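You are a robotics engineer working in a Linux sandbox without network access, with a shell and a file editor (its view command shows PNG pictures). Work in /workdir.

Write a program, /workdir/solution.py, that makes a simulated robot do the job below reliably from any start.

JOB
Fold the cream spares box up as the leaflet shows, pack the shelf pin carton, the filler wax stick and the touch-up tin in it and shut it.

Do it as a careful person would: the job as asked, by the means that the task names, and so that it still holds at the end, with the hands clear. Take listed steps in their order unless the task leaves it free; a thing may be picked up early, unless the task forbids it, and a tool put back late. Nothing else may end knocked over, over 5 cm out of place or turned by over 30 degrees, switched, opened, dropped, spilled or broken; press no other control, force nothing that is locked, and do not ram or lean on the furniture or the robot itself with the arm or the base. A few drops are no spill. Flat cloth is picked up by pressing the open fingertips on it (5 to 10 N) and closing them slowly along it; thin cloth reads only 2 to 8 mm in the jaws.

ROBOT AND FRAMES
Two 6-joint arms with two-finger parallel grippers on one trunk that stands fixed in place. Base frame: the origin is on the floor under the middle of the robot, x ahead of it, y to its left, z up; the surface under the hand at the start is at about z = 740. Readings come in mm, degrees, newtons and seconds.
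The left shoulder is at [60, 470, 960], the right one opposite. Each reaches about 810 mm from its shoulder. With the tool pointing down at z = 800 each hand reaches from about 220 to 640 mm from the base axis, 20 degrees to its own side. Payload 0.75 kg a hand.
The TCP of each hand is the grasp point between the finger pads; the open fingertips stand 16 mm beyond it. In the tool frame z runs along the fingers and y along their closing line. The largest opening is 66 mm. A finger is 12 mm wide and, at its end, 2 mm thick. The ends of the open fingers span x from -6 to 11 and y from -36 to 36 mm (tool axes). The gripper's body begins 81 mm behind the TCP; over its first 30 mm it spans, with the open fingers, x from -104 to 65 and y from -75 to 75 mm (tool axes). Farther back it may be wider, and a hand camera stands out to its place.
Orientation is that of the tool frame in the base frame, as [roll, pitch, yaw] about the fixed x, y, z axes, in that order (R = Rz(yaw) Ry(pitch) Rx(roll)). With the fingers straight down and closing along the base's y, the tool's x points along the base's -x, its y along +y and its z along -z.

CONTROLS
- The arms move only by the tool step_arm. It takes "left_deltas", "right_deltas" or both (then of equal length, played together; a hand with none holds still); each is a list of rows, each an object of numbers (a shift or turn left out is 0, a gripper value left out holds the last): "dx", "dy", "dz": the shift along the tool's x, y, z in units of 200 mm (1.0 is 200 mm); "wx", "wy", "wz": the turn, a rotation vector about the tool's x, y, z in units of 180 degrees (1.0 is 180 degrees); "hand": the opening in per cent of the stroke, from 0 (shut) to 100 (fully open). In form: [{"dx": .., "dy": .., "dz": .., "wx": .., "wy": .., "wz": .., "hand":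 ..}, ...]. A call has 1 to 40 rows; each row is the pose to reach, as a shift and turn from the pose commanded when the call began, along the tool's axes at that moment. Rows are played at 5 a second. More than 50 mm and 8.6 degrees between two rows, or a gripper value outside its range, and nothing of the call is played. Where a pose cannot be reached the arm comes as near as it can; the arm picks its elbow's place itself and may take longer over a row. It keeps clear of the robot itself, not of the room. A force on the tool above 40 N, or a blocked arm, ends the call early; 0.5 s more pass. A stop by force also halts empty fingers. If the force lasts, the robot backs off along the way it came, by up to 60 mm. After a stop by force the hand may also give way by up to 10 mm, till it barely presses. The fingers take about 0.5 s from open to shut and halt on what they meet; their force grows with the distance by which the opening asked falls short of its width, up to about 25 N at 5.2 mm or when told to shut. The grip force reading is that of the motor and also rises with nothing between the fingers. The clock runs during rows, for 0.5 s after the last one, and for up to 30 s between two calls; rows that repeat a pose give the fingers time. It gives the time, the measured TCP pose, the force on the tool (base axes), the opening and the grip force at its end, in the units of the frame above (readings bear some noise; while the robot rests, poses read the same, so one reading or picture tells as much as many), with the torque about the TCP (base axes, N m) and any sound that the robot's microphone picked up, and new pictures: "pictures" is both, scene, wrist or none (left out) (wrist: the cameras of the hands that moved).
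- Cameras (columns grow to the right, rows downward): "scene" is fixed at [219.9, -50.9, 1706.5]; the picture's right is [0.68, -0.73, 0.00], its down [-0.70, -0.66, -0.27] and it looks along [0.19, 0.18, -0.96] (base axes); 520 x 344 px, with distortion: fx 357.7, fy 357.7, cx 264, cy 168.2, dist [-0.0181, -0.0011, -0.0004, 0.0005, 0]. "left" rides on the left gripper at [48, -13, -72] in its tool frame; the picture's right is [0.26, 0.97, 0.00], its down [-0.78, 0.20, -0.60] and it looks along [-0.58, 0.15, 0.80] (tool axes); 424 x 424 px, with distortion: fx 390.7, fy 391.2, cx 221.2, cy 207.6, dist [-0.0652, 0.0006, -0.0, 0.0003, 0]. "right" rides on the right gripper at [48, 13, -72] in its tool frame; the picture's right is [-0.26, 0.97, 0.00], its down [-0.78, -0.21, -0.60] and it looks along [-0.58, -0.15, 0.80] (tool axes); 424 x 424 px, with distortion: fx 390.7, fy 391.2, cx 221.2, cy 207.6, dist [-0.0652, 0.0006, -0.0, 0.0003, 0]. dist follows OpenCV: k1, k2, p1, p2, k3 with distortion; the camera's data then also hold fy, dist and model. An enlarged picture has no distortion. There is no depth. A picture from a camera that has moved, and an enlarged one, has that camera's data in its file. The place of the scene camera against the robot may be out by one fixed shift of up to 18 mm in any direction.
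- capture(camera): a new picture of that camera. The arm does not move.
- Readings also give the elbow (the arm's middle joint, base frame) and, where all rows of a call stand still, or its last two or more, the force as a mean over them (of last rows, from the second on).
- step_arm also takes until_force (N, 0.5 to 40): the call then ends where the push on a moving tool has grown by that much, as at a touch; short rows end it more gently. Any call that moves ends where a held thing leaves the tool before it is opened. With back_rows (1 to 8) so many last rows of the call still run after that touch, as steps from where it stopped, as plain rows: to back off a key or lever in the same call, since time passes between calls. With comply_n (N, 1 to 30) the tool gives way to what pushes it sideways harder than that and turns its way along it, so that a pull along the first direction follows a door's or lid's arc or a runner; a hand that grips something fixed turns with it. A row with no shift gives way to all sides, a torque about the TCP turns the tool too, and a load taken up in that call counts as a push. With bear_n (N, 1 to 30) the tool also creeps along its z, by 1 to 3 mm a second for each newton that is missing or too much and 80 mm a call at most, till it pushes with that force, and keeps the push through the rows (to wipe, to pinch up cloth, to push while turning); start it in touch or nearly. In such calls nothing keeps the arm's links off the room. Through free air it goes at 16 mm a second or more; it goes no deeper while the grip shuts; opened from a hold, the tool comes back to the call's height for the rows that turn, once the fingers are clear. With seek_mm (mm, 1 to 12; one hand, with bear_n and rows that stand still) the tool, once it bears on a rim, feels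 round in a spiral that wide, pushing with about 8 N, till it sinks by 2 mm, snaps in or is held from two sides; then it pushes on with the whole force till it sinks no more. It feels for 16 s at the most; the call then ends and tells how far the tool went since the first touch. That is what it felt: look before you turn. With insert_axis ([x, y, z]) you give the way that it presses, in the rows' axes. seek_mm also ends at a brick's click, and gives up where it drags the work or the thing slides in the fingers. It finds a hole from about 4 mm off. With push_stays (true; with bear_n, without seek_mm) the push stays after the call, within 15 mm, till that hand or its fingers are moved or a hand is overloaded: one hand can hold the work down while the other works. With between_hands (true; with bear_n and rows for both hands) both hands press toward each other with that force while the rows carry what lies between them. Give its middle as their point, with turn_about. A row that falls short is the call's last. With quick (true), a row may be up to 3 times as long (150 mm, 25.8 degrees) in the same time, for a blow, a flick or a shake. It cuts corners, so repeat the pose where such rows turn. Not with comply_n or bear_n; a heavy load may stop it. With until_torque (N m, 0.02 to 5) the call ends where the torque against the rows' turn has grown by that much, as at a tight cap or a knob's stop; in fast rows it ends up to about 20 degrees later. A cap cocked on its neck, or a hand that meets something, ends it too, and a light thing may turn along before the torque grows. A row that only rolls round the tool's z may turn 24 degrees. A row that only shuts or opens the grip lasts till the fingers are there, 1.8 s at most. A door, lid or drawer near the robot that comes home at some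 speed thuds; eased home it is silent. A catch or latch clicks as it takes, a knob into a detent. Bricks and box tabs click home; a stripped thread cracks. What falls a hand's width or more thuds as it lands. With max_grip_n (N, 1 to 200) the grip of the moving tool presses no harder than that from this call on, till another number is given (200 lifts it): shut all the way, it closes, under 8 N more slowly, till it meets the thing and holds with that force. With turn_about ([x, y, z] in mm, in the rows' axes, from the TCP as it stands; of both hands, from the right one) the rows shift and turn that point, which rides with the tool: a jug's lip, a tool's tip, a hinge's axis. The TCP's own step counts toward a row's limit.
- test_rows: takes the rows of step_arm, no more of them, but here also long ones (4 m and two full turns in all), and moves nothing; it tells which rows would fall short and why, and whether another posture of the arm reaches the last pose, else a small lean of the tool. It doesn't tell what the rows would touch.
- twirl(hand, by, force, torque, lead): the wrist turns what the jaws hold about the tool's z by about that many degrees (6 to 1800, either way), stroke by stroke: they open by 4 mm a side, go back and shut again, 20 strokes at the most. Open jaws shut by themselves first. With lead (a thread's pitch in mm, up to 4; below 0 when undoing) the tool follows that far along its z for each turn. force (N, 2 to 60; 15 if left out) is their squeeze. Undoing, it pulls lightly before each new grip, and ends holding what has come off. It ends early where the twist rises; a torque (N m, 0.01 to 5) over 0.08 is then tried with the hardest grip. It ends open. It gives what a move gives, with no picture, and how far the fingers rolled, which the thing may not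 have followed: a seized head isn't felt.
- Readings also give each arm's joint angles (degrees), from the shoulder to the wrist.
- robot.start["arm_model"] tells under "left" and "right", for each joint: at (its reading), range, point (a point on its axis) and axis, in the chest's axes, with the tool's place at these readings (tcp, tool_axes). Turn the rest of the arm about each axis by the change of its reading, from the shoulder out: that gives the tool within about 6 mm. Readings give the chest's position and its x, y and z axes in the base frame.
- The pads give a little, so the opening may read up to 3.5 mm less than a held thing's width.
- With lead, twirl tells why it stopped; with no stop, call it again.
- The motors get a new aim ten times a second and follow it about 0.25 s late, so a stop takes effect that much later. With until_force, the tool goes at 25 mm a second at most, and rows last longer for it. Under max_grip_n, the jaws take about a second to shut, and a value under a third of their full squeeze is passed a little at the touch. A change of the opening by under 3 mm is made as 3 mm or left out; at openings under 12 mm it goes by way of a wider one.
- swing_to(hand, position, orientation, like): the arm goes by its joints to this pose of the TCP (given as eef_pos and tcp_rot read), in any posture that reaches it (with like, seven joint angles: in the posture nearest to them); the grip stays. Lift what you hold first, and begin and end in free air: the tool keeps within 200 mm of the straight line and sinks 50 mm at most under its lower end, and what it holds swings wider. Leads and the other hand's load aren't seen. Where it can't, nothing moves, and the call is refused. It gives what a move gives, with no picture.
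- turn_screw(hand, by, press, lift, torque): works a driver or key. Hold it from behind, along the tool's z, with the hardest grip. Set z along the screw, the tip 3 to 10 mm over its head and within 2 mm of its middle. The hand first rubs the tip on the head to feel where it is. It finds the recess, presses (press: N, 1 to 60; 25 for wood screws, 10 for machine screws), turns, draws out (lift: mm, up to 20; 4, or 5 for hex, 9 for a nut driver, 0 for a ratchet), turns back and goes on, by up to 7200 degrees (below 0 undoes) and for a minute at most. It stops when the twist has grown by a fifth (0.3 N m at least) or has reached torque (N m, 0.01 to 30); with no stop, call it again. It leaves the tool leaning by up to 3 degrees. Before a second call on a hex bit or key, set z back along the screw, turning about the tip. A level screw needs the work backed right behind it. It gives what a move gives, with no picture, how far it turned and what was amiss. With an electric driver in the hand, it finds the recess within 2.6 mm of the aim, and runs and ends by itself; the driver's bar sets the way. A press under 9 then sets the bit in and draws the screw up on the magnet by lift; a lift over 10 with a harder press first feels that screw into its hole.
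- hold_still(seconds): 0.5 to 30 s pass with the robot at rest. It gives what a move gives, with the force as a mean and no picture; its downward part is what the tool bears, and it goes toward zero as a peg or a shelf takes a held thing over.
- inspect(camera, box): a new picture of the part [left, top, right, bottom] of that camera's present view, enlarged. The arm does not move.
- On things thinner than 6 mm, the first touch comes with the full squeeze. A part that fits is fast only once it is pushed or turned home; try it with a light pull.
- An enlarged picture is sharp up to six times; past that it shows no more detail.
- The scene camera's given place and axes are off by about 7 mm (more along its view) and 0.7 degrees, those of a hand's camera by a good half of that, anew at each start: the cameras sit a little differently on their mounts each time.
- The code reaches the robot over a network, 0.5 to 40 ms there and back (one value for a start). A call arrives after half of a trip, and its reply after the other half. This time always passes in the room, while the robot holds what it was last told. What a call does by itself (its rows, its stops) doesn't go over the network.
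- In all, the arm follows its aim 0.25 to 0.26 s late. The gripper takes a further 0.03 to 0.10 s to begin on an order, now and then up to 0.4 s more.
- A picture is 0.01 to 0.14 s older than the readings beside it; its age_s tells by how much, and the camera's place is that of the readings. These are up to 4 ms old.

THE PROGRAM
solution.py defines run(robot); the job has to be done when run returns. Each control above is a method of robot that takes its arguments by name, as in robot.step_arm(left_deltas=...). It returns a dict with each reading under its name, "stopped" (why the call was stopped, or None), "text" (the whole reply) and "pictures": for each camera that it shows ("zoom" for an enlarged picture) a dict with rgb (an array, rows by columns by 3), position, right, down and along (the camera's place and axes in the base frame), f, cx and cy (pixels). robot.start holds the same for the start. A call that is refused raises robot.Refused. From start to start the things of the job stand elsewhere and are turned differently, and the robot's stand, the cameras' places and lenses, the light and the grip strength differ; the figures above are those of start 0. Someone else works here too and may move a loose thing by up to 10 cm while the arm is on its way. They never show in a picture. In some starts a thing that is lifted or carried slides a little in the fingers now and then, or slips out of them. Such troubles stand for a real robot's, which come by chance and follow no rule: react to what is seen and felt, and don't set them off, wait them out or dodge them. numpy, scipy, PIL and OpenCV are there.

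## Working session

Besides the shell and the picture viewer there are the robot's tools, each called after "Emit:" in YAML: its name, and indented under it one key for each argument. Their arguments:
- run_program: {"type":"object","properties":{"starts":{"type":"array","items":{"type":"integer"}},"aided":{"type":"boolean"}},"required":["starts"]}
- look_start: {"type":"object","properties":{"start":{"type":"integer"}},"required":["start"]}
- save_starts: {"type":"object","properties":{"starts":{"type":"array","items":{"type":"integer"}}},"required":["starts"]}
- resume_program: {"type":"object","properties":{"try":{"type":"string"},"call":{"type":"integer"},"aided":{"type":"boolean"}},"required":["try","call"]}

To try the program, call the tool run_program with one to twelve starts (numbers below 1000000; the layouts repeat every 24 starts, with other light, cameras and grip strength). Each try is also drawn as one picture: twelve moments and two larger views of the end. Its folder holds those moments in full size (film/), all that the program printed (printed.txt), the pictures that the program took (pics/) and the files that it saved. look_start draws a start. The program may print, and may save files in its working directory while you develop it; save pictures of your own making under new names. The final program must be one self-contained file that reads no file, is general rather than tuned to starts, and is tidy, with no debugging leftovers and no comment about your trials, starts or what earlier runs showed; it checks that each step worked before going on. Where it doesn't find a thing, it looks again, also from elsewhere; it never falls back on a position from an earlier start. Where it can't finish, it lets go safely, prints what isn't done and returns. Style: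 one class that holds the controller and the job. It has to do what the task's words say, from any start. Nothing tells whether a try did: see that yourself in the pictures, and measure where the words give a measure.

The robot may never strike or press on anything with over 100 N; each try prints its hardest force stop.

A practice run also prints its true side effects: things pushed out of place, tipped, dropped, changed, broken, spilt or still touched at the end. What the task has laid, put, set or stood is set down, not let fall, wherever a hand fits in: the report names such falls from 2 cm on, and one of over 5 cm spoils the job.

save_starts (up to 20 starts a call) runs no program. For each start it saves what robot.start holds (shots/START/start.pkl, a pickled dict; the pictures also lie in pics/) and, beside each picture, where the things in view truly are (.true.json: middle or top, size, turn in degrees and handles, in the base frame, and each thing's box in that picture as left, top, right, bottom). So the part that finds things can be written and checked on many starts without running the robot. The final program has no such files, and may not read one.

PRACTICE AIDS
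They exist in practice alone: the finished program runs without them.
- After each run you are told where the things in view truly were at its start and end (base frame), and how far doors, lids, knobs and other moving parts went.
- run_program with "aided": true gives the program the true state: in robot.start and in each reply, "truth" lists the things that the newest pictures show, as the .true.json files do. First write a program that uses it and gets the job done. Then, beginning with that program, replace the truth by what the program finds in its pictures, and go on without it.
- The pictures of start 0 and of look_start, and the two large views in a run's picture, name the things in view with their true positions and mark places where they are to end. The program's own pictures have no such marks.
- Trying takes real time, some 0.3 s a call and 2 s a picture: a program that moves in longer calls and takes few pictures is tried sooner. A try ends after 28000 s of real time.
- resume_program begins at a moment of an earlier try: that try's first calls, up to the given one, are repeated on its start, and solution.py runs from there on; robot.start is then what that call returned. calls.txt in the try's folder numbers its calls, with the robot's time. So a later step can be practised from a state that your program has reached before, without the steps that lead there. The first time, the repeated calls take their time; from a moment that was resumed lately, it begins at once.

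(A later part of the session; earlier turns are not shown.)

View /workdir/tmp/a.png

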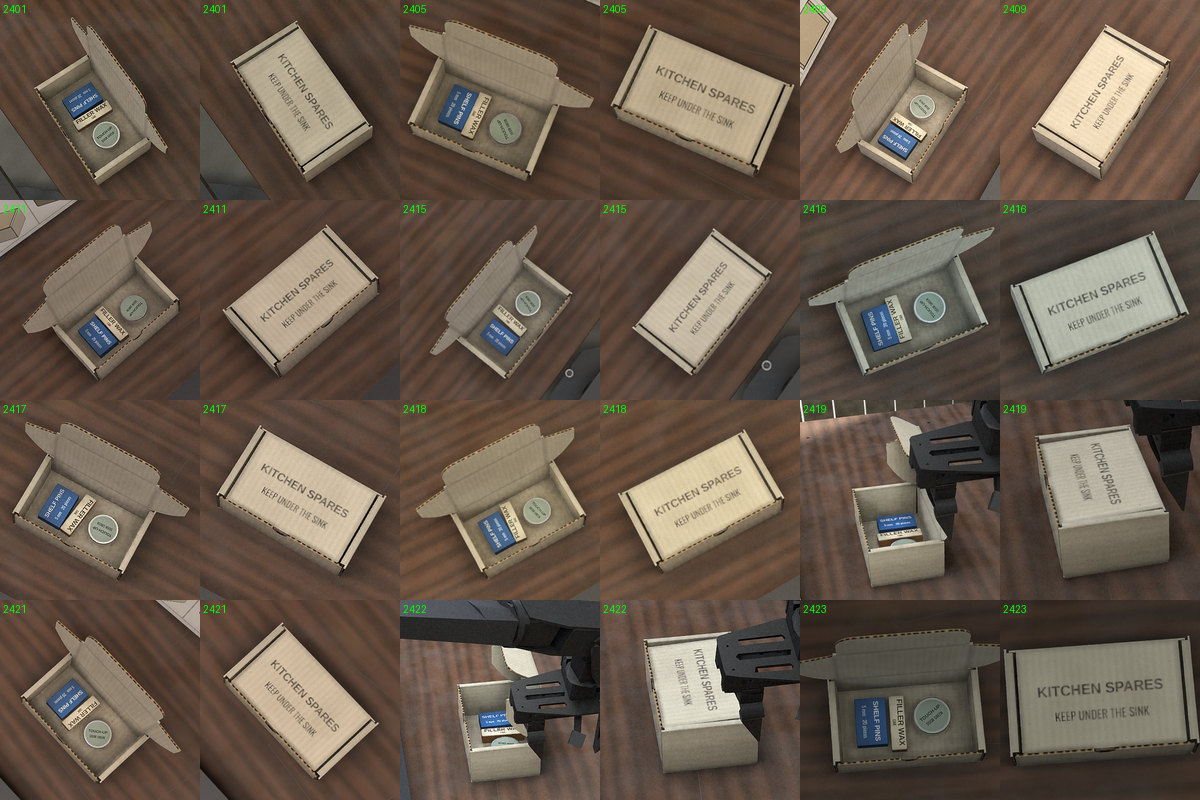

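```bash
cd /workdir && cat dev/parts/2_box.py dev/parts/3_pictures.py
```

```text
# ---- blank
HALF_OUTLINE = [
    (5.5, -106), (9, -109.5), (10.7, -115), (91, -115), (91, -113.3), (115.5, -111.5), (140.3, -97.5), (140.3, -61),
    (136.5, -57.5), (136.5, -55.6), (155.5, -55.6), (155.5, -51.6), (220.7, -48.4), (220.7, -38.7), (223.7, -37),
    (223.7, -19.7), (220.7, -18), (220.7, 18), (223.7, 19.7), (223.7, 37), (220.7, 38.7), (220.7, 48.4), (155.5, 51.6),
    (155.5, 55.6), (136.5, 55.6), (136.5, 57.5), (140.3, 61), (140.3, 97.5), (115.5, 111.5), (91, 113.3), (91, 119.5),
    (100, 123.5), (108, 129.5), (116.5, 138), (125, 149), (134.4, 162.5), (134.4, 195.3), (83, 213.5), (83, 220.3),
    (77.8, 220.3), (77.8, 253), (76.5, 261), (71.5, 269), (64, 273.8), (56, 275.2)]
OUTLINE = np.array(HALF_OUTLINE + [(-u, v) for u, v in HALF_OUTLINE[::-1]])
SLOTS = [np.array([(u - 2.3, v - 11.3), (u - 2.3, v + 11.3), (u + 2.3, v + 11.3), (u + 2.3, v - 11.3)])
         for u in (-87, 87) for v in (-28.3, 28.3)]


def edge_samples(polygons, height, step=3.0):
    """Rows of (point, tangent, direction toward the dark side) along the polygons' longer edges."""
    rows = []
    for polygon in polygons:
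        for a, b in zip(polygon, np.roll(polygon, -1, 0)):
            length = norm(b - a)
            if length < 7 or abs(a[0]) > 222:
                continue
            t = (b - a) / length
            count = max(int((length - 2) / step), 1)
            for s in 1.5 + (np.arange(count) + 0.5) / count * (length - 3):
                rows.append([[*(a + s * t), height], [*t, 0], [t[1], -t[0], 0]])
    return np.array(rows)


BLANK_EDGES = edge_samples([OUTLINE] + SLOTS, CARD)


def flap(parent, hinge, heading, outline):
    """A panel: its parent, its frame when flat (x away from the crease, z inward) and its outline in that frame."""
    frame = pose((*hinge, CARD / 2), turn(Z, heading))
    corners = apply(inv(frame), [(u, v, CARD / 2) for u, v in outline])
    return parent, frame, corners if cv2.contourArea(corners[:, :2].astype(np.float32), True) > 0 else corners[::-1]


def mirrored(half):
    return half + [(-u, v) for u, v in half[::-1]]


def build_panels():
    panels = {
        "base": flap(None, (0, 0), 0, mirrored([(93.3, -54), (93.3, 54)])),
        "front wall": flap("base", (0, -54), -90, mirrored([(5.5, -106), (10.7, -115), (89.9, -115), (89.9, -54)])),
        "back wall": flap("base", (0, 54), 90, mirrored([(89.9, 54), (89.9, 115)])),
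        "lid": flap("back wall", (0, 115), 90, mirrored([(82, 115), (82, 219.4)])),
        "tuck flap": flap("lid", (0, 219.4), 90,
                          mirrored([(77.8, 219.4), (77.8, 253), (76.5, 261), (71.5, 269), (64, 273.8), (56, 275.2)]))}
    ear = [(89.9, 57.5), (136.5, 57.5), (140.3, 61), (140.3, 97.5), (115.5, 111.5), (89.9, 113.3)]
    wing = [(82, 117), (91, 119.5), (100, 123.5), (108, 129.5), (116.5, 138), (125, 149), (134.4, 162.5),
            (134.4, 195.3), (82, 213.8)]
    for side, g in SIDE.items():
        for name, parent, hinge, outline in (
                ("front ear", "front wall", (89.9, -54), [(u, -v) for u, v in ear]),
                ("back ear", "back wall", (89.9, 54), ear),
                ("lid wing", "lid", (82, 179), wing),
                ("outer wall", "base", (93.3, 0), [(93.3, -55.6), (154.25, -55.6), (154.25, 55.6), (93.3, 55.6)]),
                ("wall top", side + " outer wall", (154.25, 0),
                 [(154.25, -51.6), (161.15, -51.4), (161.15, 51.4), (154.25, 51.6)]),
                ("inner wall", side + " wall top", (161.15, 0),
                 [(161.15, -51.4), (220.7, -48.4), (220.7, 48.4), (161.15, 51.4)])):
            panels[f"{side} {name}"] = flap(parent, (g * hinge[0], hinge[1]), 90 - 90 * g,
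                                            [(g * u, v) for u, v in outline])
    return panels


def outline_points(outline, step=15):
    return np.vstack([np.linspace(a, b, int(norm(b - a) / step) + 1, endpoint=False)
                      for a, b in zip(outline, np.roll(outline, -1, 0))])


PANELS = build_panels()
HINGES = {name: inv(PANELS[parent][1]) @ flat for name, (parent, flat, _) in PANELS.items() if parent}
RIMS = {name: outline_points(outline) for name, (_, _, outline) in PANELS.items()}


def panel_poses(angles):
    """Each panel's frame in the box's frame, with the creases bent by these angles."""
    poses = {"base": PANELS["base"][1]}
    for name, hinge in HINGES.items():
        angle = np.radians(angles.get(name, 0))
        c, s = np.cos(angle), np.sin(angle)
        poses[name] = poses[PANELS[name][0]] @ hinge @ [[c, 0, -s, 0], [0, 1, 0, 0], [s, 0, c, 0], [0, 0, 0, 1]]
    return poses


def panel_pose(name, angles):
    return panel_poses(angles)[name]


def panel_length(name):
    return PANELS[name][2][:, 0].max()


def touch(edge, rotation, overlap=8.0, face=-1, opening=0.0):
    """The fingertip pose that meets a panel's outer (-1) or inner (1) face, reaching overlap mm past its edge."""
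    points = finger_points(opening, (0, overlap))
    local = points @ rotation.T @ edge[:3, :3]
    gap = face * local[:, 2]
    out = np.average(local[:, 0] + points[:, 2], weights=np.exp(gap.min() - gap)) + overlap
    return pose(apply(edge, (-out, 0, face * (CARD / 2 - gap.min()))), rotation)


def rim(name, along=0.0, angles=None):
    """The frame of a point on a panel's free edge, as a function of its crease's angle."""
    return lambda angle: panel_pose(name, {**(angles or {}), name: angle}) @ pose((panel_length(name), along, 0))


def crease_force(name, angle, lever):
    """About how hard a flap pushes back, lever mm from its crease, while it is being folded."""
    outline = PANELS[name][2]
    return np.ptp(outline[outline[:, 0] < 1, 1]) * (1.3 * np.tanh(angle / 10) + 0.005 * angle) / lever


def side_angles(side, outer, rolled):
    """A side's three creases, with the two at its top sharing the angle rolled."""
    return {side + " outer wall": outer, side + " wall top": rolled / 2, side + " inner wall": rolled / 2}


TRAY = {"front wall": 89, "back wall": 89,
        **{f"{side} {name}": 90 for side in SIDE for name in ("front ear", "back ear", "outer wall", "wall top", "inner wall")}}


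def panel_points(name):
    outline = PANELS[name][2]
    points = lattice(outline.min(0) + vec(0.1, 0.1, 0), outline.max(0) - vec(0.1, 0.1, 0), 5)
    return points[within(outline, points)]


def square(x):
    """The box's frame when it lies square, x mm ahead of the robot."""
    return pose((x, 0, TABLE), turn(Z, -90))


FLAT_X, FRONT_X, TRAY_X = 296, 412, 350
GATE = 270

# ---- things to pack: size, place across the box, and colour on top
THINGS = {"shelf pin carton": (vec(62, 40, 18), -44, "blue"), "filler wax stick": (vec(72, 20, 17), -4, "cream"),
          "touch-up tin": (vec(49, 49, 20), 40, "green")}


def is_round(name):
    return THINGS[name][0][0] == THINGS[name][0][1]


def thing_points(name):
    size = THINGS[name][0]
    points = lattice(size * vec(-0.5, -0.5, 0), size * vec(0.5, 0.5, 1), 5)
    if is_round(name):
        points[:, :2] /= np.maximum(2 * norm(points[:, :2], axis=1, keepdims=True) / size[0], 1)
    return points


# ---- pictures
def camera_pose(picture):
    return pose(picture["position"], axes(picture["along"], picture["right"]))


def project(picture, camera, points):
    local = apply(inv(camera), points)
    depth = np.maximum(local[..., 2], 1.0)
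    x, y = local[..., 0] / depth, local[..., 1] / depth
    if "dist" in picture:
        k1, k2, p1, p2, _ = picture["dist"]
        r = np.minimum(x * x + y * y, 1.5)
        gain = 1 + k1 * r + k2 * r * r
        xy, xx, yy = np.clip([x * y, x * x, y * y], -1.5, 1.5)
        x, y = x * gain + 2 * p1 * xy + p2 * (r + 2 * xx), y * gain + p1 * (r + 2 * yy) + 2 * p2 * xy
    return np.stack([picture["f"] * x + picture["cx"], picture.get("fy", picture["f"]) * y + picture["cy"]], -1)


def sample(image, pixels, **options):
    return map_coordinates(image, [pixels[..., 1], pixels[..., 0]], **{"order": 1, "mode": "nearest", **options})


def grey(picture, blur=0.8):
    return cv2.GaussianBlur(picture["rgb"][..., 1].astype(np.float32), (0, 0), blur)


def split_level(values):
    """Otsu's threshold, and the contrast between its two classes."""
    level, _ = cv2.threshold(values.astype(np.uint8).reshape(-1, 1), 0, 255, cv2.THRESH_OTSU)
    bright = values > level + 1
    if bright.all() or not bright.any():
        return level, 0.0
    return level, values[bright].mean() - values[~bright].mean()


def find_edges(picture, image, camera, edges, reach, least, hidden=None):
    """For each edge sample: the nearest strong bright-to-dark step, its normal and whether there is one."""
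    at = project(picture, camera, edges[:, 0])
    along = project(picture, camera, edges[:, 0] + 0.2 * edges[:, 1]) - at
    normal = np.c_[-along[:, 1], along[:, 0]] / (norm(along, axis=1)[:, None] + 1e-9)
    normal *= np.sign(((project(picture, camera, edges[:, 0] + 0.2 * edges[:, 2]) - at) * normal).sum(1))[:, None]
    offsets = np.arange(-reach - 1.5, reach + 1.51, 0.5)
    lines = at[:, None] + offsets[None, :, None] * normal[:, None]
    values = sample(image, lines)
    drop, offsets = values[:, :-2] - values[:, 2:], offsets[1:-1]
    hidden = np.zeros(image.shape, np.uint8) if hidden is None else hidden.astype(np.uint8)
    usable = np.where(sample(hidden, lines, order=0, mode="constant", cval=1)[:, 1:-1] > 0, 0, drop)
    row = np.arange(len(edges))
    k = np.clip((usable * (1 - 0.5 * abs(offsets) / (reach + 1))).argmax(1), 2, len(offsets) - 3)
    k += np.stack([drop[row, k - 1], drop[row, k], drop[row, k + 1]], 1).argmax(1) - 1
    a, b, c = drop[row, k - 1], drop[row, k], drop[row, k + 1]
    shift = offsets[k] + 0.5 * np.clip(0.5 * (a - c) / (a - 2 * b + c - 1e-6), -1, 1)
    inside = (at > 3).all(1) & (at < np.array(image.shape[::-1]) - 4).all(1)
    return at + shift[:, None] * normal, normal, inside & (usable[row, k] > least) & (b >= a) & (b >= c)


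def refine_camera(picture, camera, hidden, reaches):
    """The camera's pose fitted to the flat blank's edges, and its information matrix if enough of them agree."""
    image, edges = grey(picture), BLANK_EDGES
    _, contrast = split_level(image[~hidden])
    for reach in reaches:
        target, normal, ok = find_edges(picture, image, camera, edges, reach, 0.12 * contrast, hidden)
        if ok.sum() < 20:
            return camera, None

        def misfit(c):
            return ((project(picture, c, edges[ok, 0]) - target[ok]) * normal[ok]).sum(1)

        for i in range(4):
            error = misfit(camera)
            slope = np.stack([(misfit(nudge(camera, 0.01 * e)) - error) / 0.01 for e in np.eye(6)], 1)
            weight = 1 / (1 + (error / max(reach / (3 + 2 * i), 0.4)) ** 2)
            information = slope.T @ (slope * weight[:, None])
            camera = nudge(camera, -np.linalg.solve(information + 0.02 * np.eye(6), slope.T @ (weight * error)))
    agree = abs(error) < 1
    return camera, information if agree.sum() > 100 and agree.mean() > 0.85 else None


def aim_camera(picture, camera, hidden):
    """The camera turned so that the flat blank's shape covers what is bright in the picture."""
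    image = grey(picture)
    level, _ = split_level(image[~hidden])
    seen = np.where(hidden, 0, np.where(image > level, 1, -1)).astype(np.float32)
    seen = cv2.resize(seen, None, fx=0.25, fy=0.25, interpolation=cv2.INTER_AREA)
    margin, best = 24, -np.inf
    outline = edge_samples([OUTLINE], CARD)[:, 0]
    for _ in range(2):
        for rolled in [nudge(camera, vec(0, 0, 0, 0, 0, roll)) for roll in (-6, -3, 0, 3, 6)]:
            shape = -np.ones(np.add(seen.shape, 2 * margin), np.float32)
            pixels = np.clip(project(picture, rolled, outline) / 4 + margin, -2000, 2000)
            cv2.fillPoly(shape, [pixels.round().astype(np.int32)], 1)
            _, score, _, at = cv2.minMaxLoc(cv2.matchTemplate(shape, seen, cv2.TM_CCORR))
            if score > best:
                pan, tilt = np.degrees(4 * (np.array(at) - margin) / picture["f"])
                best, camera = score, nudge(rolled, vec(0, 0, 0, -tilt, pan, 0))
    return camera


def top_view(picture, camera, frame, low, high, step):
    """The picture laid out on the xy plane of frame: rows run along its y, columns along its x."""
    x, y = np.meshgrid(np.arange(low[0], high[0], step), np.arange(low[1], high[1], step))
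    pixels = project(picture, camera, apply(frame, np.stack([x, y, 0 * x], -1))).astype(np.float32)
    return cv2.remap(picture["rgb"], pixels[..., 0], pixels[..., 1], cv2.INTER_LINEAR)


def ramp(values, low, high):
    return np.clip((values - low) / (high - low), 0, 1)


def card_tint(shots):
    """The card's hue in these pictures of the flat blank; inferred from the table's where the card is overexposed."""
    seen = np.vstack([top_view(picture, camera, pose(), (-240, -60), (240, 280), 4).reshape(-1, 3)
                      for picture, camera in shots])
    seen = seen[seen.min(1) > 12]
    hue, bright = seen / seen[:, 1:2], seen[:, 1] > split_level(seen[:, 1])[0]
    if (seen[bright].max(1) > 252).mean() < 0.5:
        return np.median(hue[bright & (seen.max(1) <= 252)], 0)
    return np.median(hue[~bright & (hue[:, 0] > np.percentile(hue[~bright, 0], 25))], 0) / (1.22, 1, 0.94)


def balanced(picture, camera, tint, solids=()):
    """A view: the picture without distortion, with the card's hue made grey and the table's brightness made 75.

    It tells how much each pixel looks like wood, orange wax or card, but not where the solids (points) cover it.
    """
    lens = np.array([[picture["f"], 0, picture["cx"]], [0, picture.get("fy", picture["f"]), picture["cy"]], [0, 0, 1.0]])
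    rgb = cv2.undistort(picture["rgb"], lens, np.array(picture.get("dist", np.zeros(5)), float))
    burnt = (rgb[..., :2].max(2) > 252) & (rgb[..., 1] > 205)
    rgb = np.where(burnt[..., None], rgb[..., 1:2], rgb / tint)
    rgb = cv2.GaussianBlur(rgb.astype(np.float32), (0, 0), 1.0)
    table = rgb[rgb[..., 0] > 1.1 * rgb[..., 1] + 2, 1]
    rgb *= 75 / np.median(table) if len(table) > 2000 else 1
    view = {key: picture[key] for key in ("f", "fy", "cx", "cy") if key in picture}
    r, g, b = cv2.split(rgb + 1)
    uncovered = np.ones_like(g)
    for points in solids:
        cv2.fillConvexPoly(uncovered, cv2.convexHull(project(view, camera, points).astype(np.int32)), 0)
    uncovered = cv2.erode(uncovered, np.ones((9, 9)))
    brown, yellow = ramp((r - g) / np.clip(g, 35, 110), 0.06, 0.12) * ramp(r / g, 1.04, 1.07), ramp(b / g, 0.82, 0.72)
    return {**view, "rgb": rgb, "lens": lens, "camera": camera, "uncovered": uncovered,
            "wood": brown * (1 - yellow) * uncovered, "orange": brown * yellow * uncovered,
            "card": (1 - brown) * ramp(g, 50, 75) * ramp(b / g, 1.08, 1.04) * uncovered}


def contours(view):
    """Thin lines along the steps in brightness, from 0 to 1 by their strength."""
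    level = np.log(view["rgb"][..., 1] + 40)
    dx, dy = cv2.Sobel(level, -1, 1, 0), cv2.Sobel(level, -1, 0, 1)
    lines = cv2.Canny((1000 * dx).astype(np.int16), (1000 * dy).astype(np.int16), 1, 1, L2gradient=True) > 0
    return lines * ramp(cv2.magnitude(dx, dy), 0.08, 0.4) * view["uncovered"]


FACE, LINE = 1, 2


def sketch(view, box, poses):
    """A drawing of the box as this view shows it, with the flags FACE and LINE."""
    frames = inv(view["camera"]) @ box @ np.array(list(poses.values()))
    rims = [apply(frame, RIMS[name]) for name, frame in zip(poses, frames)]
    distance = (frames[:, :3, 2] * frames[:, :3, 3]).sum(1)
    toward = -np.sign(distance)[:, None] * frames[:, :3, 2]
    height, firsts = np.vstack(rims) @ toward.T + abs(distance), np.cumsum([0, *map(len, rims[:-1])])
    may_hide = (np.maximum.reduceat(height, firsts) > 1.5) & (np.minimum.reduceat(height, firsts).T < -1.5)
    drawing, left = np.zeros(view["wood"].shape, np.uint8), np.ones(len(rims))
    for _ in rims:
        i = (may_hide @ left - 100 * left).argmin()
        left[i] = 0
        if rims[i][:, 2].max() > 10:
            faces = [(rims[i] + side * CARD / 2 * toward[i]) @ view["lens"].T for side in (-1, 1)]
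            back, front = [(16 * p[:, :2] / np.maximum(p[:, 2:], 10)).astype(np.int32) for p in faces]
            cv2.polylines(drawing, [back], True, LINE, 2, shift=4)
            cv2.fillPoly(drawing, [front], FACE, shift=4)
            cv2.polylines(drawing, [front], True, FACE | LINE, 2, shift=4)
    return drawing


def total(image, mask):
    return cv2.mean(image, mask)[0] * cv2.countNonZero(mask)


def climb(score, x, steps):
    """Pattern search for the highest score, along single parameters and along pairs of them."""
    singles = list(np.eye(len(x)))
    pairs = [a + sign * b for a, b in combinations(singles, 2) for sign in (1, -1)]
    best = score(x)
    for step, way, sign in product(steps, singles + pairs + singles, (1, -1)):
        while (value := score(x + sign * step * way)) > best:
            best, x = value, x + sign * step * way
    return x


def fit_box(views, box, angles, names, moved):
    """The box's frame and crease angles that best explain the views, and the share of it on bare table in the first.

    The named creases are searched over their whole range, and so is the frame if the box may have been moved.
    """
    locked = all(angles[side + " outer wall"] > 80 for side in SIDE)
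    sagging = [wall for wall in ("back wall", "front wall") if angles[wall] > 20 and not locked]
    free = list(dict.fromkeys([*names, *sagging] + ["lid"] * int(angles["back wall"] > 70)))
    stiffness = np.r_[1, 1, 1, [0.2 if name in names else 10 for name in free]]
    gear = [1 / 3 if name == "back wall" else 1 / 2 if name == "lid" or "outer" in name else 1 for name in free]
    evidence = [(0.6 * view["card"] - view["wood"], 8 * contours(view)) for view in views]

    def state(x):
        bent = {**angles, **{name: angles[name] + change for name, change in zip(free, x[3:] * gear)}}
        return box @ pose((x[0], x[1], 0), turn(Z, x[2] / 2.5)), {**bent, "lid": min(bent["lid"], 92)}

    def drawings(x):
        frame, bent = state(x)
        poses = panel_poses(bent)
        return [sketch(view, frame, poses) for view in views]

    def score(x):
        return sum(total(faces, drawing & FACE) + total(lines, drawing & LINE)
                   for (faces, lines), drawing in zip(evidence, drawings(x))) - stiffness @ abs(x)

    x = np.zeros(3 + len(free))
    if moved:
        x = max((np.r_[shift, x[3:]] for shift in lattice((-100, -100, -100), (100, 100, 100), 25)), key=score)
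        x[:3] = climb(lambda shift: score(np.r_[shift, x[3:]]), x[:3], (12, 6, 3))
    for steps in ((8, 4, 2), (2, 1, 0.5)):
        for i, name in enumerate(names):
            scan = np.arange((-24 - angles[name]) / gear[i], (130 - angles[name]) / gear[i], 2)
            x = max([x] + [np.r_[x[:3 + i], change, x[4 + i:]] for change in scan], key=score)
        x = climb(score, x, steps)
    faces = drawings(x)[0] == FACE
    wood, card = (views[0]["wood"][faces] > 0.99).sum(), views[0]["card"][faces].sum()
    return *state(x), (wood + 50) / (wood + card + 50)


def thing_colour(view, colour, boxed):
    """How much each pixel looks like a thing of this colour; on the cream floor of the box, cream shows by its print."""
    r, g, b = cv2.split(view["rgb"] + 1)
    blue = cv2.morphologyEx(ramp((b - r) / (g + 10), 0.35, 0.85), cv2.MORPH_CLOSE, np.ones((7, 7)))
    green = ramp(r / g, 0.96, 0.92) * ramp(b / g, 1.16, 1.1) * ramp(g, 40, 60)
    cream = view["card"] * ramp(g, 80, 110)
    if boxed:
        printed = ramp(g / cv2.morphologyEx(g, cv2.MORPH_CLOSE, np.ones((11, 11))), 0.8, 0.6)
        cream = ramp(cv2.blur(printed * (1 - cv2.dilate(np.maximum(blue, green), np.ones((13, 13)))), (15, 15)), 0, 0.25)
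    return {"blue": blue, "green": green, "cream": np.maximum(cream * (1 - blue) * (1 - green), view["orange"])}[colour]


def match_thing(view, name, frame, half, hidden=None):
    """A thing's frame within half of frame's origin, and how well it matches; without hidden, it is sought in the box."""
    size, _, colour = THINGS[name]
    own = thing_colour(view, colour, hidden is None)
    evidence, unsure = np.dstack([own, 1 - own]), 0.35
    if hidden is not None:
        arms = unsure * (1 - view["wood"]) * ramp(view["rgb"].max(2), 85, 70)
        evidence = np.dstack([np.maximum(own, arms), np.maximum(view["wood"], arms) - own])
        evidence[hidden] = unsure
    step, reach = 1.5, 32
    level, corner = frame @ pose(size[2] * (0.6 if colour == "blue" else 0.95) * Z), np.add(half, step * reach)
    flat = unsure + top_view({**view, "rgb": evidence - unsure}, view["camera"], level, -corner, corner, step)
    own, ground = cv2.split(cv2.GaussianBlur(flat.astype(np.float32), (0, 0), 1.3))
    grid = np.stack(np.meshgrid(*[step * np.arange(-reach, reach + 1)] * 2), -1)
    best, place = -np.inf, frame
    for yaw in [0] if is_round(name) else range(0, 180, 2):
        if is_round(name):
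            outside = norm(grid, axis=-1) - size[0] / 2 + 1.5
        else:
            outside = (abs(grid @ turn(Z, yaw)[:2, :2]) - size[:2] / 2).max(-1)
        inner, outer = [cv2.matchTemplate(image, (shape / shape.sum()).astype(np.float32), cv2.TM_CCORR)
                        for image, shape in ((own, ramp(outside, 0, -2)), (ground, ramp(abs(outside - 7), 7, 4)))]
        _, score, _, at = cv2.minMaxLoc(inner ** 2 * outer)
        if score > best:
            best, place = score, frame @ pose((*(step * np.array(at) - half), 0), turn(Z, yaw))
    return place, best
```

```bash
cd /workdir && cat dev/parts/5_sight.py; ls dev runs/082_start2422
```

```text
    # ---- calibration
    def find_blank(self):
        """Matches the flat blank's outline in the scene camera's picture."""
        picture = self.look("scene")
        step, low, high, half = 4.0, vec(-200, -700), vec(950, 700), 80
        flat = top_view(picture, self.scene_fix @ camera_pose(picture), pose((TABLE + CARD) * Z), low, high, step)
        best = -np.inf
        for yaw in range(-180, 180, 3):
            shape = np.zeros((2 * half + 1, 2 * half + 1), np.float32)
            cv2.fillPoly(shape, [(OUTLINE @ turn(Z, yaw)[:2, :2].T / step + half).round().astype(np.int32)], 1)
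            inside, outside = shape - cv2.erode(shape, np.ones((9, 9))), cv2.dilate(shape, np.ones((9, 9))) - shape
            scores = cv2.matchTemplate(flat[..., 1].astype(np.float32), inside / inside.sum() - outside / outside.sum(),
                                       cv2.TM_CCORR)
            _, score, _, at = cv2.minMaxLoc(scores)
            if score > best:
                best, self.box = score, pose((*(low + step * (np.array(at) + half)), TABLE), turn(Z, yaw))

    def face(self, hand, target, heading, roll=0.0, pitch=0.0, distance=320.0):
        """Turns a hand's camera on a place on the table, if the arm can."""
        g = SIDE[hand]
        rotation = turn(Z, g * heading) @ turn(X, g * roll) @ turn(Y, -pitch) @ axes(-Z, -X)
        camera = pose(rotation=rotation) @ inv(TIP) @ self.mount[hand]
        tip = pose(target - distance * camera[:3, 2] - camera[:3, 3], rotation)
        tip[0, 3], tip[2, 3] = np.clip(tip[0, 3], 250, 540), max(tip[2, 3], TABLE + 90)
        joints = solve(hand, tip @ inv(TIP))
        if not (230 < stretch(hand, tip @ inv(TIP)) < 585 and 20 < joints[4] < 120 and abs(joints[5]) < 170):
            return False
        try:
            self.swing(hand, tip)
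        except self.robot.Refused:
            return False
        return True

    def photograph_blank(self, hand):
        """Pictures of the blank from well-spread directions, each with the joints' readings."""
        shots = []
        for heading, roll, pitch, u, v, distance in ((5, -18, 0, 30, 40, 330), (10, 20, 12, 60, 20, 250),
                                                     (55, 0, -20, 50, 30, 340), (70, -28, 12, 50, 60, 260),
                                                     (95, 28, 10, 50, 30, 330), (135, 0, 0, 40, 60, 280),
                                                     (110, -20, 15, 110, 0, 230), (30, 0, 20, 130, 20, 220)):
            if any(self.face(hand, apply(self.box, (SIDE[hand] * (u + 90 * (1 - ease)), v, 0)),
                             heading, roll * ease, pitch * ease, distance) for ease in np.linspace(1, 0, 6)):
                shots.append((self.joints(hand), self.look(hand)))
        self.park(hand)
        return shots

    def calibrate(self):
        """Finds the joints' offsets, the cameras' mounts and the blank's place from pictures of the blank."""
        sights, brightest = [], {}
        for hand in SIDE:
            shots, fitted = self.photograph_blank(hand), []
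            images = [grey(picture) for _, picture in shots]
            brightest[hand] = shots[0][1], np.max(images, 0)
            fingers = brightest[hand][1] < 0.6 * split_level(np.concatenate(images))[0]
            hidden = cv2.dilate(fingers.astype(np.uint8), np.ones((9, 9))) > 0
            for joints, picture in shots:
                camera = aim_camera(picture, inv(self.box) @ camera_pose(picture), hidden)
                camera, information = refine_camera(picture, camera, hidden, (30, 20, 12, 8, 5, 3, 3))
                if information is not None:
                    spread = inv(information + 1e-6 * np.eye(6)) + np.diag([0.3, 0.3, 0.3, 0.06, 0.06, 0.06]) ** 2
                    sights.append((hand, joints, camera, np.linalg.cholesky(inv(spread)).T))
                    fitted.append((picture, camera))
            if len(fitted) < 3:
                raise Failed(f"the {hand} camera did not make out the blank")
            self.tint[hand] = card_tint(fitted)
        box, mounts, edges, finger_sights = self.box, dict(self.mount), finger_edges(66), {}

        def adopt(x):
            self.box = nudge(box, vec(*x[:3], 0, 0, x[3]))
            for hand, own in zip(SIDE, np.split(x[4:], 2)):
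                self.offset[hand] = own[:6].copy()
                self.mount[hand] = nudge(mounts[hand], own[6:12])
                self.tilt[hand] = nudge(pose(shoulder(hand)), vec(0, 0, 0, *own[12:], 0)) @ pose(-shoulder(hand))

        def misfit(x):
            adopt(x)
            errors = [x / np.r_[30, 30, 1, 5, ARM_ERRORS, ARM_ERRORS]]
            for hand, joints, camera, weight in sights:
                gap = inv(self.box @ camera) @ self.tilt[hand] @ forward(hand, joints + self.offset[hand]) @ self.mount[hand]
                errors.append(weight @ np.r_[gap[:3, 3], rotvec(gap[:3, :3])])
            for hand, (target, normal, ok) in finger_sights.items():
                seen = project(brightest[hand][0], self.mount[hand], edges[:, 0])
                errors.append(((seen - target) * normal).sum(1)[ok] / 1.5)
            return np.concatenate(errors)

        fit = least_squares(misfit, np.zeros(4 + 2 * len(ARM_ERRORS)), loss="soft_l1", f_scale=2)
        for reach in (14, 4):
            adopt(fit.x)
            for hand, (picture, image) in brightest.items():
                finger_sights[hand] = find_edges(picture, image, self.mount[hand], edges, reach, 10)
            fit = least_squares(misfit, fit.x, loss="soft_l1", f_scale=2)
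        self.log("cal", fit.cost, len(sights), fit.x)  # DEV
        if fit.cost > 150:
            adopt(0 * fit.x)
            raise Failed("the pictures of the blank disagree")
        adopt(fit.x)

    def scene_camera(self):
        """The scene camera's place in the frame of the flat blank, and its enlarged picture of the blank."""
        self.find_blank()
        picture = self.look("scene", apply(self.box, BLANK_EDGES[:, 0]))
        camera, information = refine_camera(picture, inv(self.box) @ camera_pose(picture), grey(picture) < 0, (12, 8, 5, 3, 3))
        if information is None:
            raise Failed("the scene camera did not make out the blank")
        return camera, picture

    def survey(self):
        """Calibrates all cameras and both arms on the blank, which has to stay where it is meanwhile."""
        for hand in SIDE:
            self.park(hand)
        camera, picture = self.scene_camera()
        before = camera_pose(picture) @ inv(camera)
        self.calibrate()
        box, (camera, picture) = self.box, self.scene_camera()
        if abs(apply(camera_pose(picture) @ inv(camera) - before, BLANK_EDGES[:, 0])[:, :2]).max() > 4:
            raise Failed("the blank has moved")
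        self.box, self.scene_fix = box, box @ camera @ inv(camera_pose(picture))
        self.far = apply(box, BLANK_EDGES[:, 0])[:, 0].max() + 40
        self.tint["scene"] = card_tint([(picture, camera)])

    def is_surveyed(self):
        return "scene" in self.tint

    # ---- sight
    def locate(self, *names):
        """Finds the box anew, and the angles of the named creases."""
        for moved, tolerance in ((False, 0.05), (True, 0.12)):
            points = np.vstack([apply(self.box @ frame, RIMS[name]) + 110 * moved * way
                                for name, frame in panel_poses(self.angles).items() for way in (X, -X, Y, -Y)])
            free = [hand for hand in SIDE if self.grip[hand] > 15 and not self.push[hand].any()]
            views = [self.view(camera, points) for camera in ("scene", *free)]
            box, angles, misfit = fit_box(views, self.box, self.angles, names, moved)
            self.fitted(views, box, angles, names, misfit)  # DEV
            if misfit < tolerance:
                self.box, self.angles = box, angles
                return
        raise Failed("the box does not look as it should")

    def thing(self, name):
        """Where a thing was last seen, in the box's frame."""
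        return inv(self.box) @ self.things[name]

    def spot_thing(self, name, camera, middle, half, least=0.25):
        """Seeks a thing on the table, within half of middle, in a new picture."""
        frame = pose((*middle[:2], self.box[2, 3]))
        view = self.view(camera, apply(frame, lattice((-half, -half, 0), (half, half, 0), half)))
        hidden = (sketch(view, self.box, panel_poses(self.angles)) > 0) | (view["uncovered"] == 0)
        place, score = match_thing(view, name, frame, (half, half), hidden)
        self.matched(name, camera, place, score)  # DEV
        if score > least:
            self.things[name] = place
        return score > least

    def find_thing(self, name):
        """Seeks a thing where it last was, then all over the table with the arms away, then with the hands' cameras."""
        if name in self.things and self.spot_thing(name, "scene", self.things[name][:, 3], 70, 0.4):
            return
        for hand in SIDE:
            self.park(hand)
        found = any(self.spot_thing(name, "scene", (430, y), 280) for y in (250, -250))
        for hand, x, y in product(SIDE, (260, 420, 580), (380, 240)):
            spot = vec(x, -y * SIDE[hand], TABLE)
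            if not found and self.face(hand, spot, 60):
                found = self.spot_thing(name, hand, spot, 160)
                self.park(hand)
        self.rest()
        if not found:
            raise Failed(f"the {name} is nowhere to be seen")

    def free_spots(self, spots):
        """Those places where the scene camera shows nothing bright on the table."""
        view = self.view("scene", spots)
        clutter = (1 - view["wood"]) * (view["rgb"].max(2) > 120)
        around = project(view, view["camera"], spots[:, None] + lattice((-45, -45, 0), (45, 45, 0), 5))
        return spots[sample(clutter, around, mode="constant").mean(1) < 0.1]

dev:
__pycache__
build.sh
cl.py
clear.py
data.py
dry.py
ed.py
final.sh
final_060.py
final_079.py
final_080.py
g.sh
harness.py
job.py
l.sh
lib.py
mont.py
mv.py
old
opt.py
packed.py
parts
peek.py
peek2.py
res_new.py
res_old.py
res_side.py
res_side2.py
show.py
starts.py
stub.py
t_cal.py
t_cal2.py
t_fit.py
t_m.py
t_mis.py
t_mis2.py
t_plan.py
t_smoke.py
t_survey.py
t_things.py
t_things2.py
tabs.py
v1.py
v2.py
v3.py
v4.py
v5.py
v6.py

runs/082_start2422:
calls.txt
film
film.png
pics
printed.txt
solution.py
```

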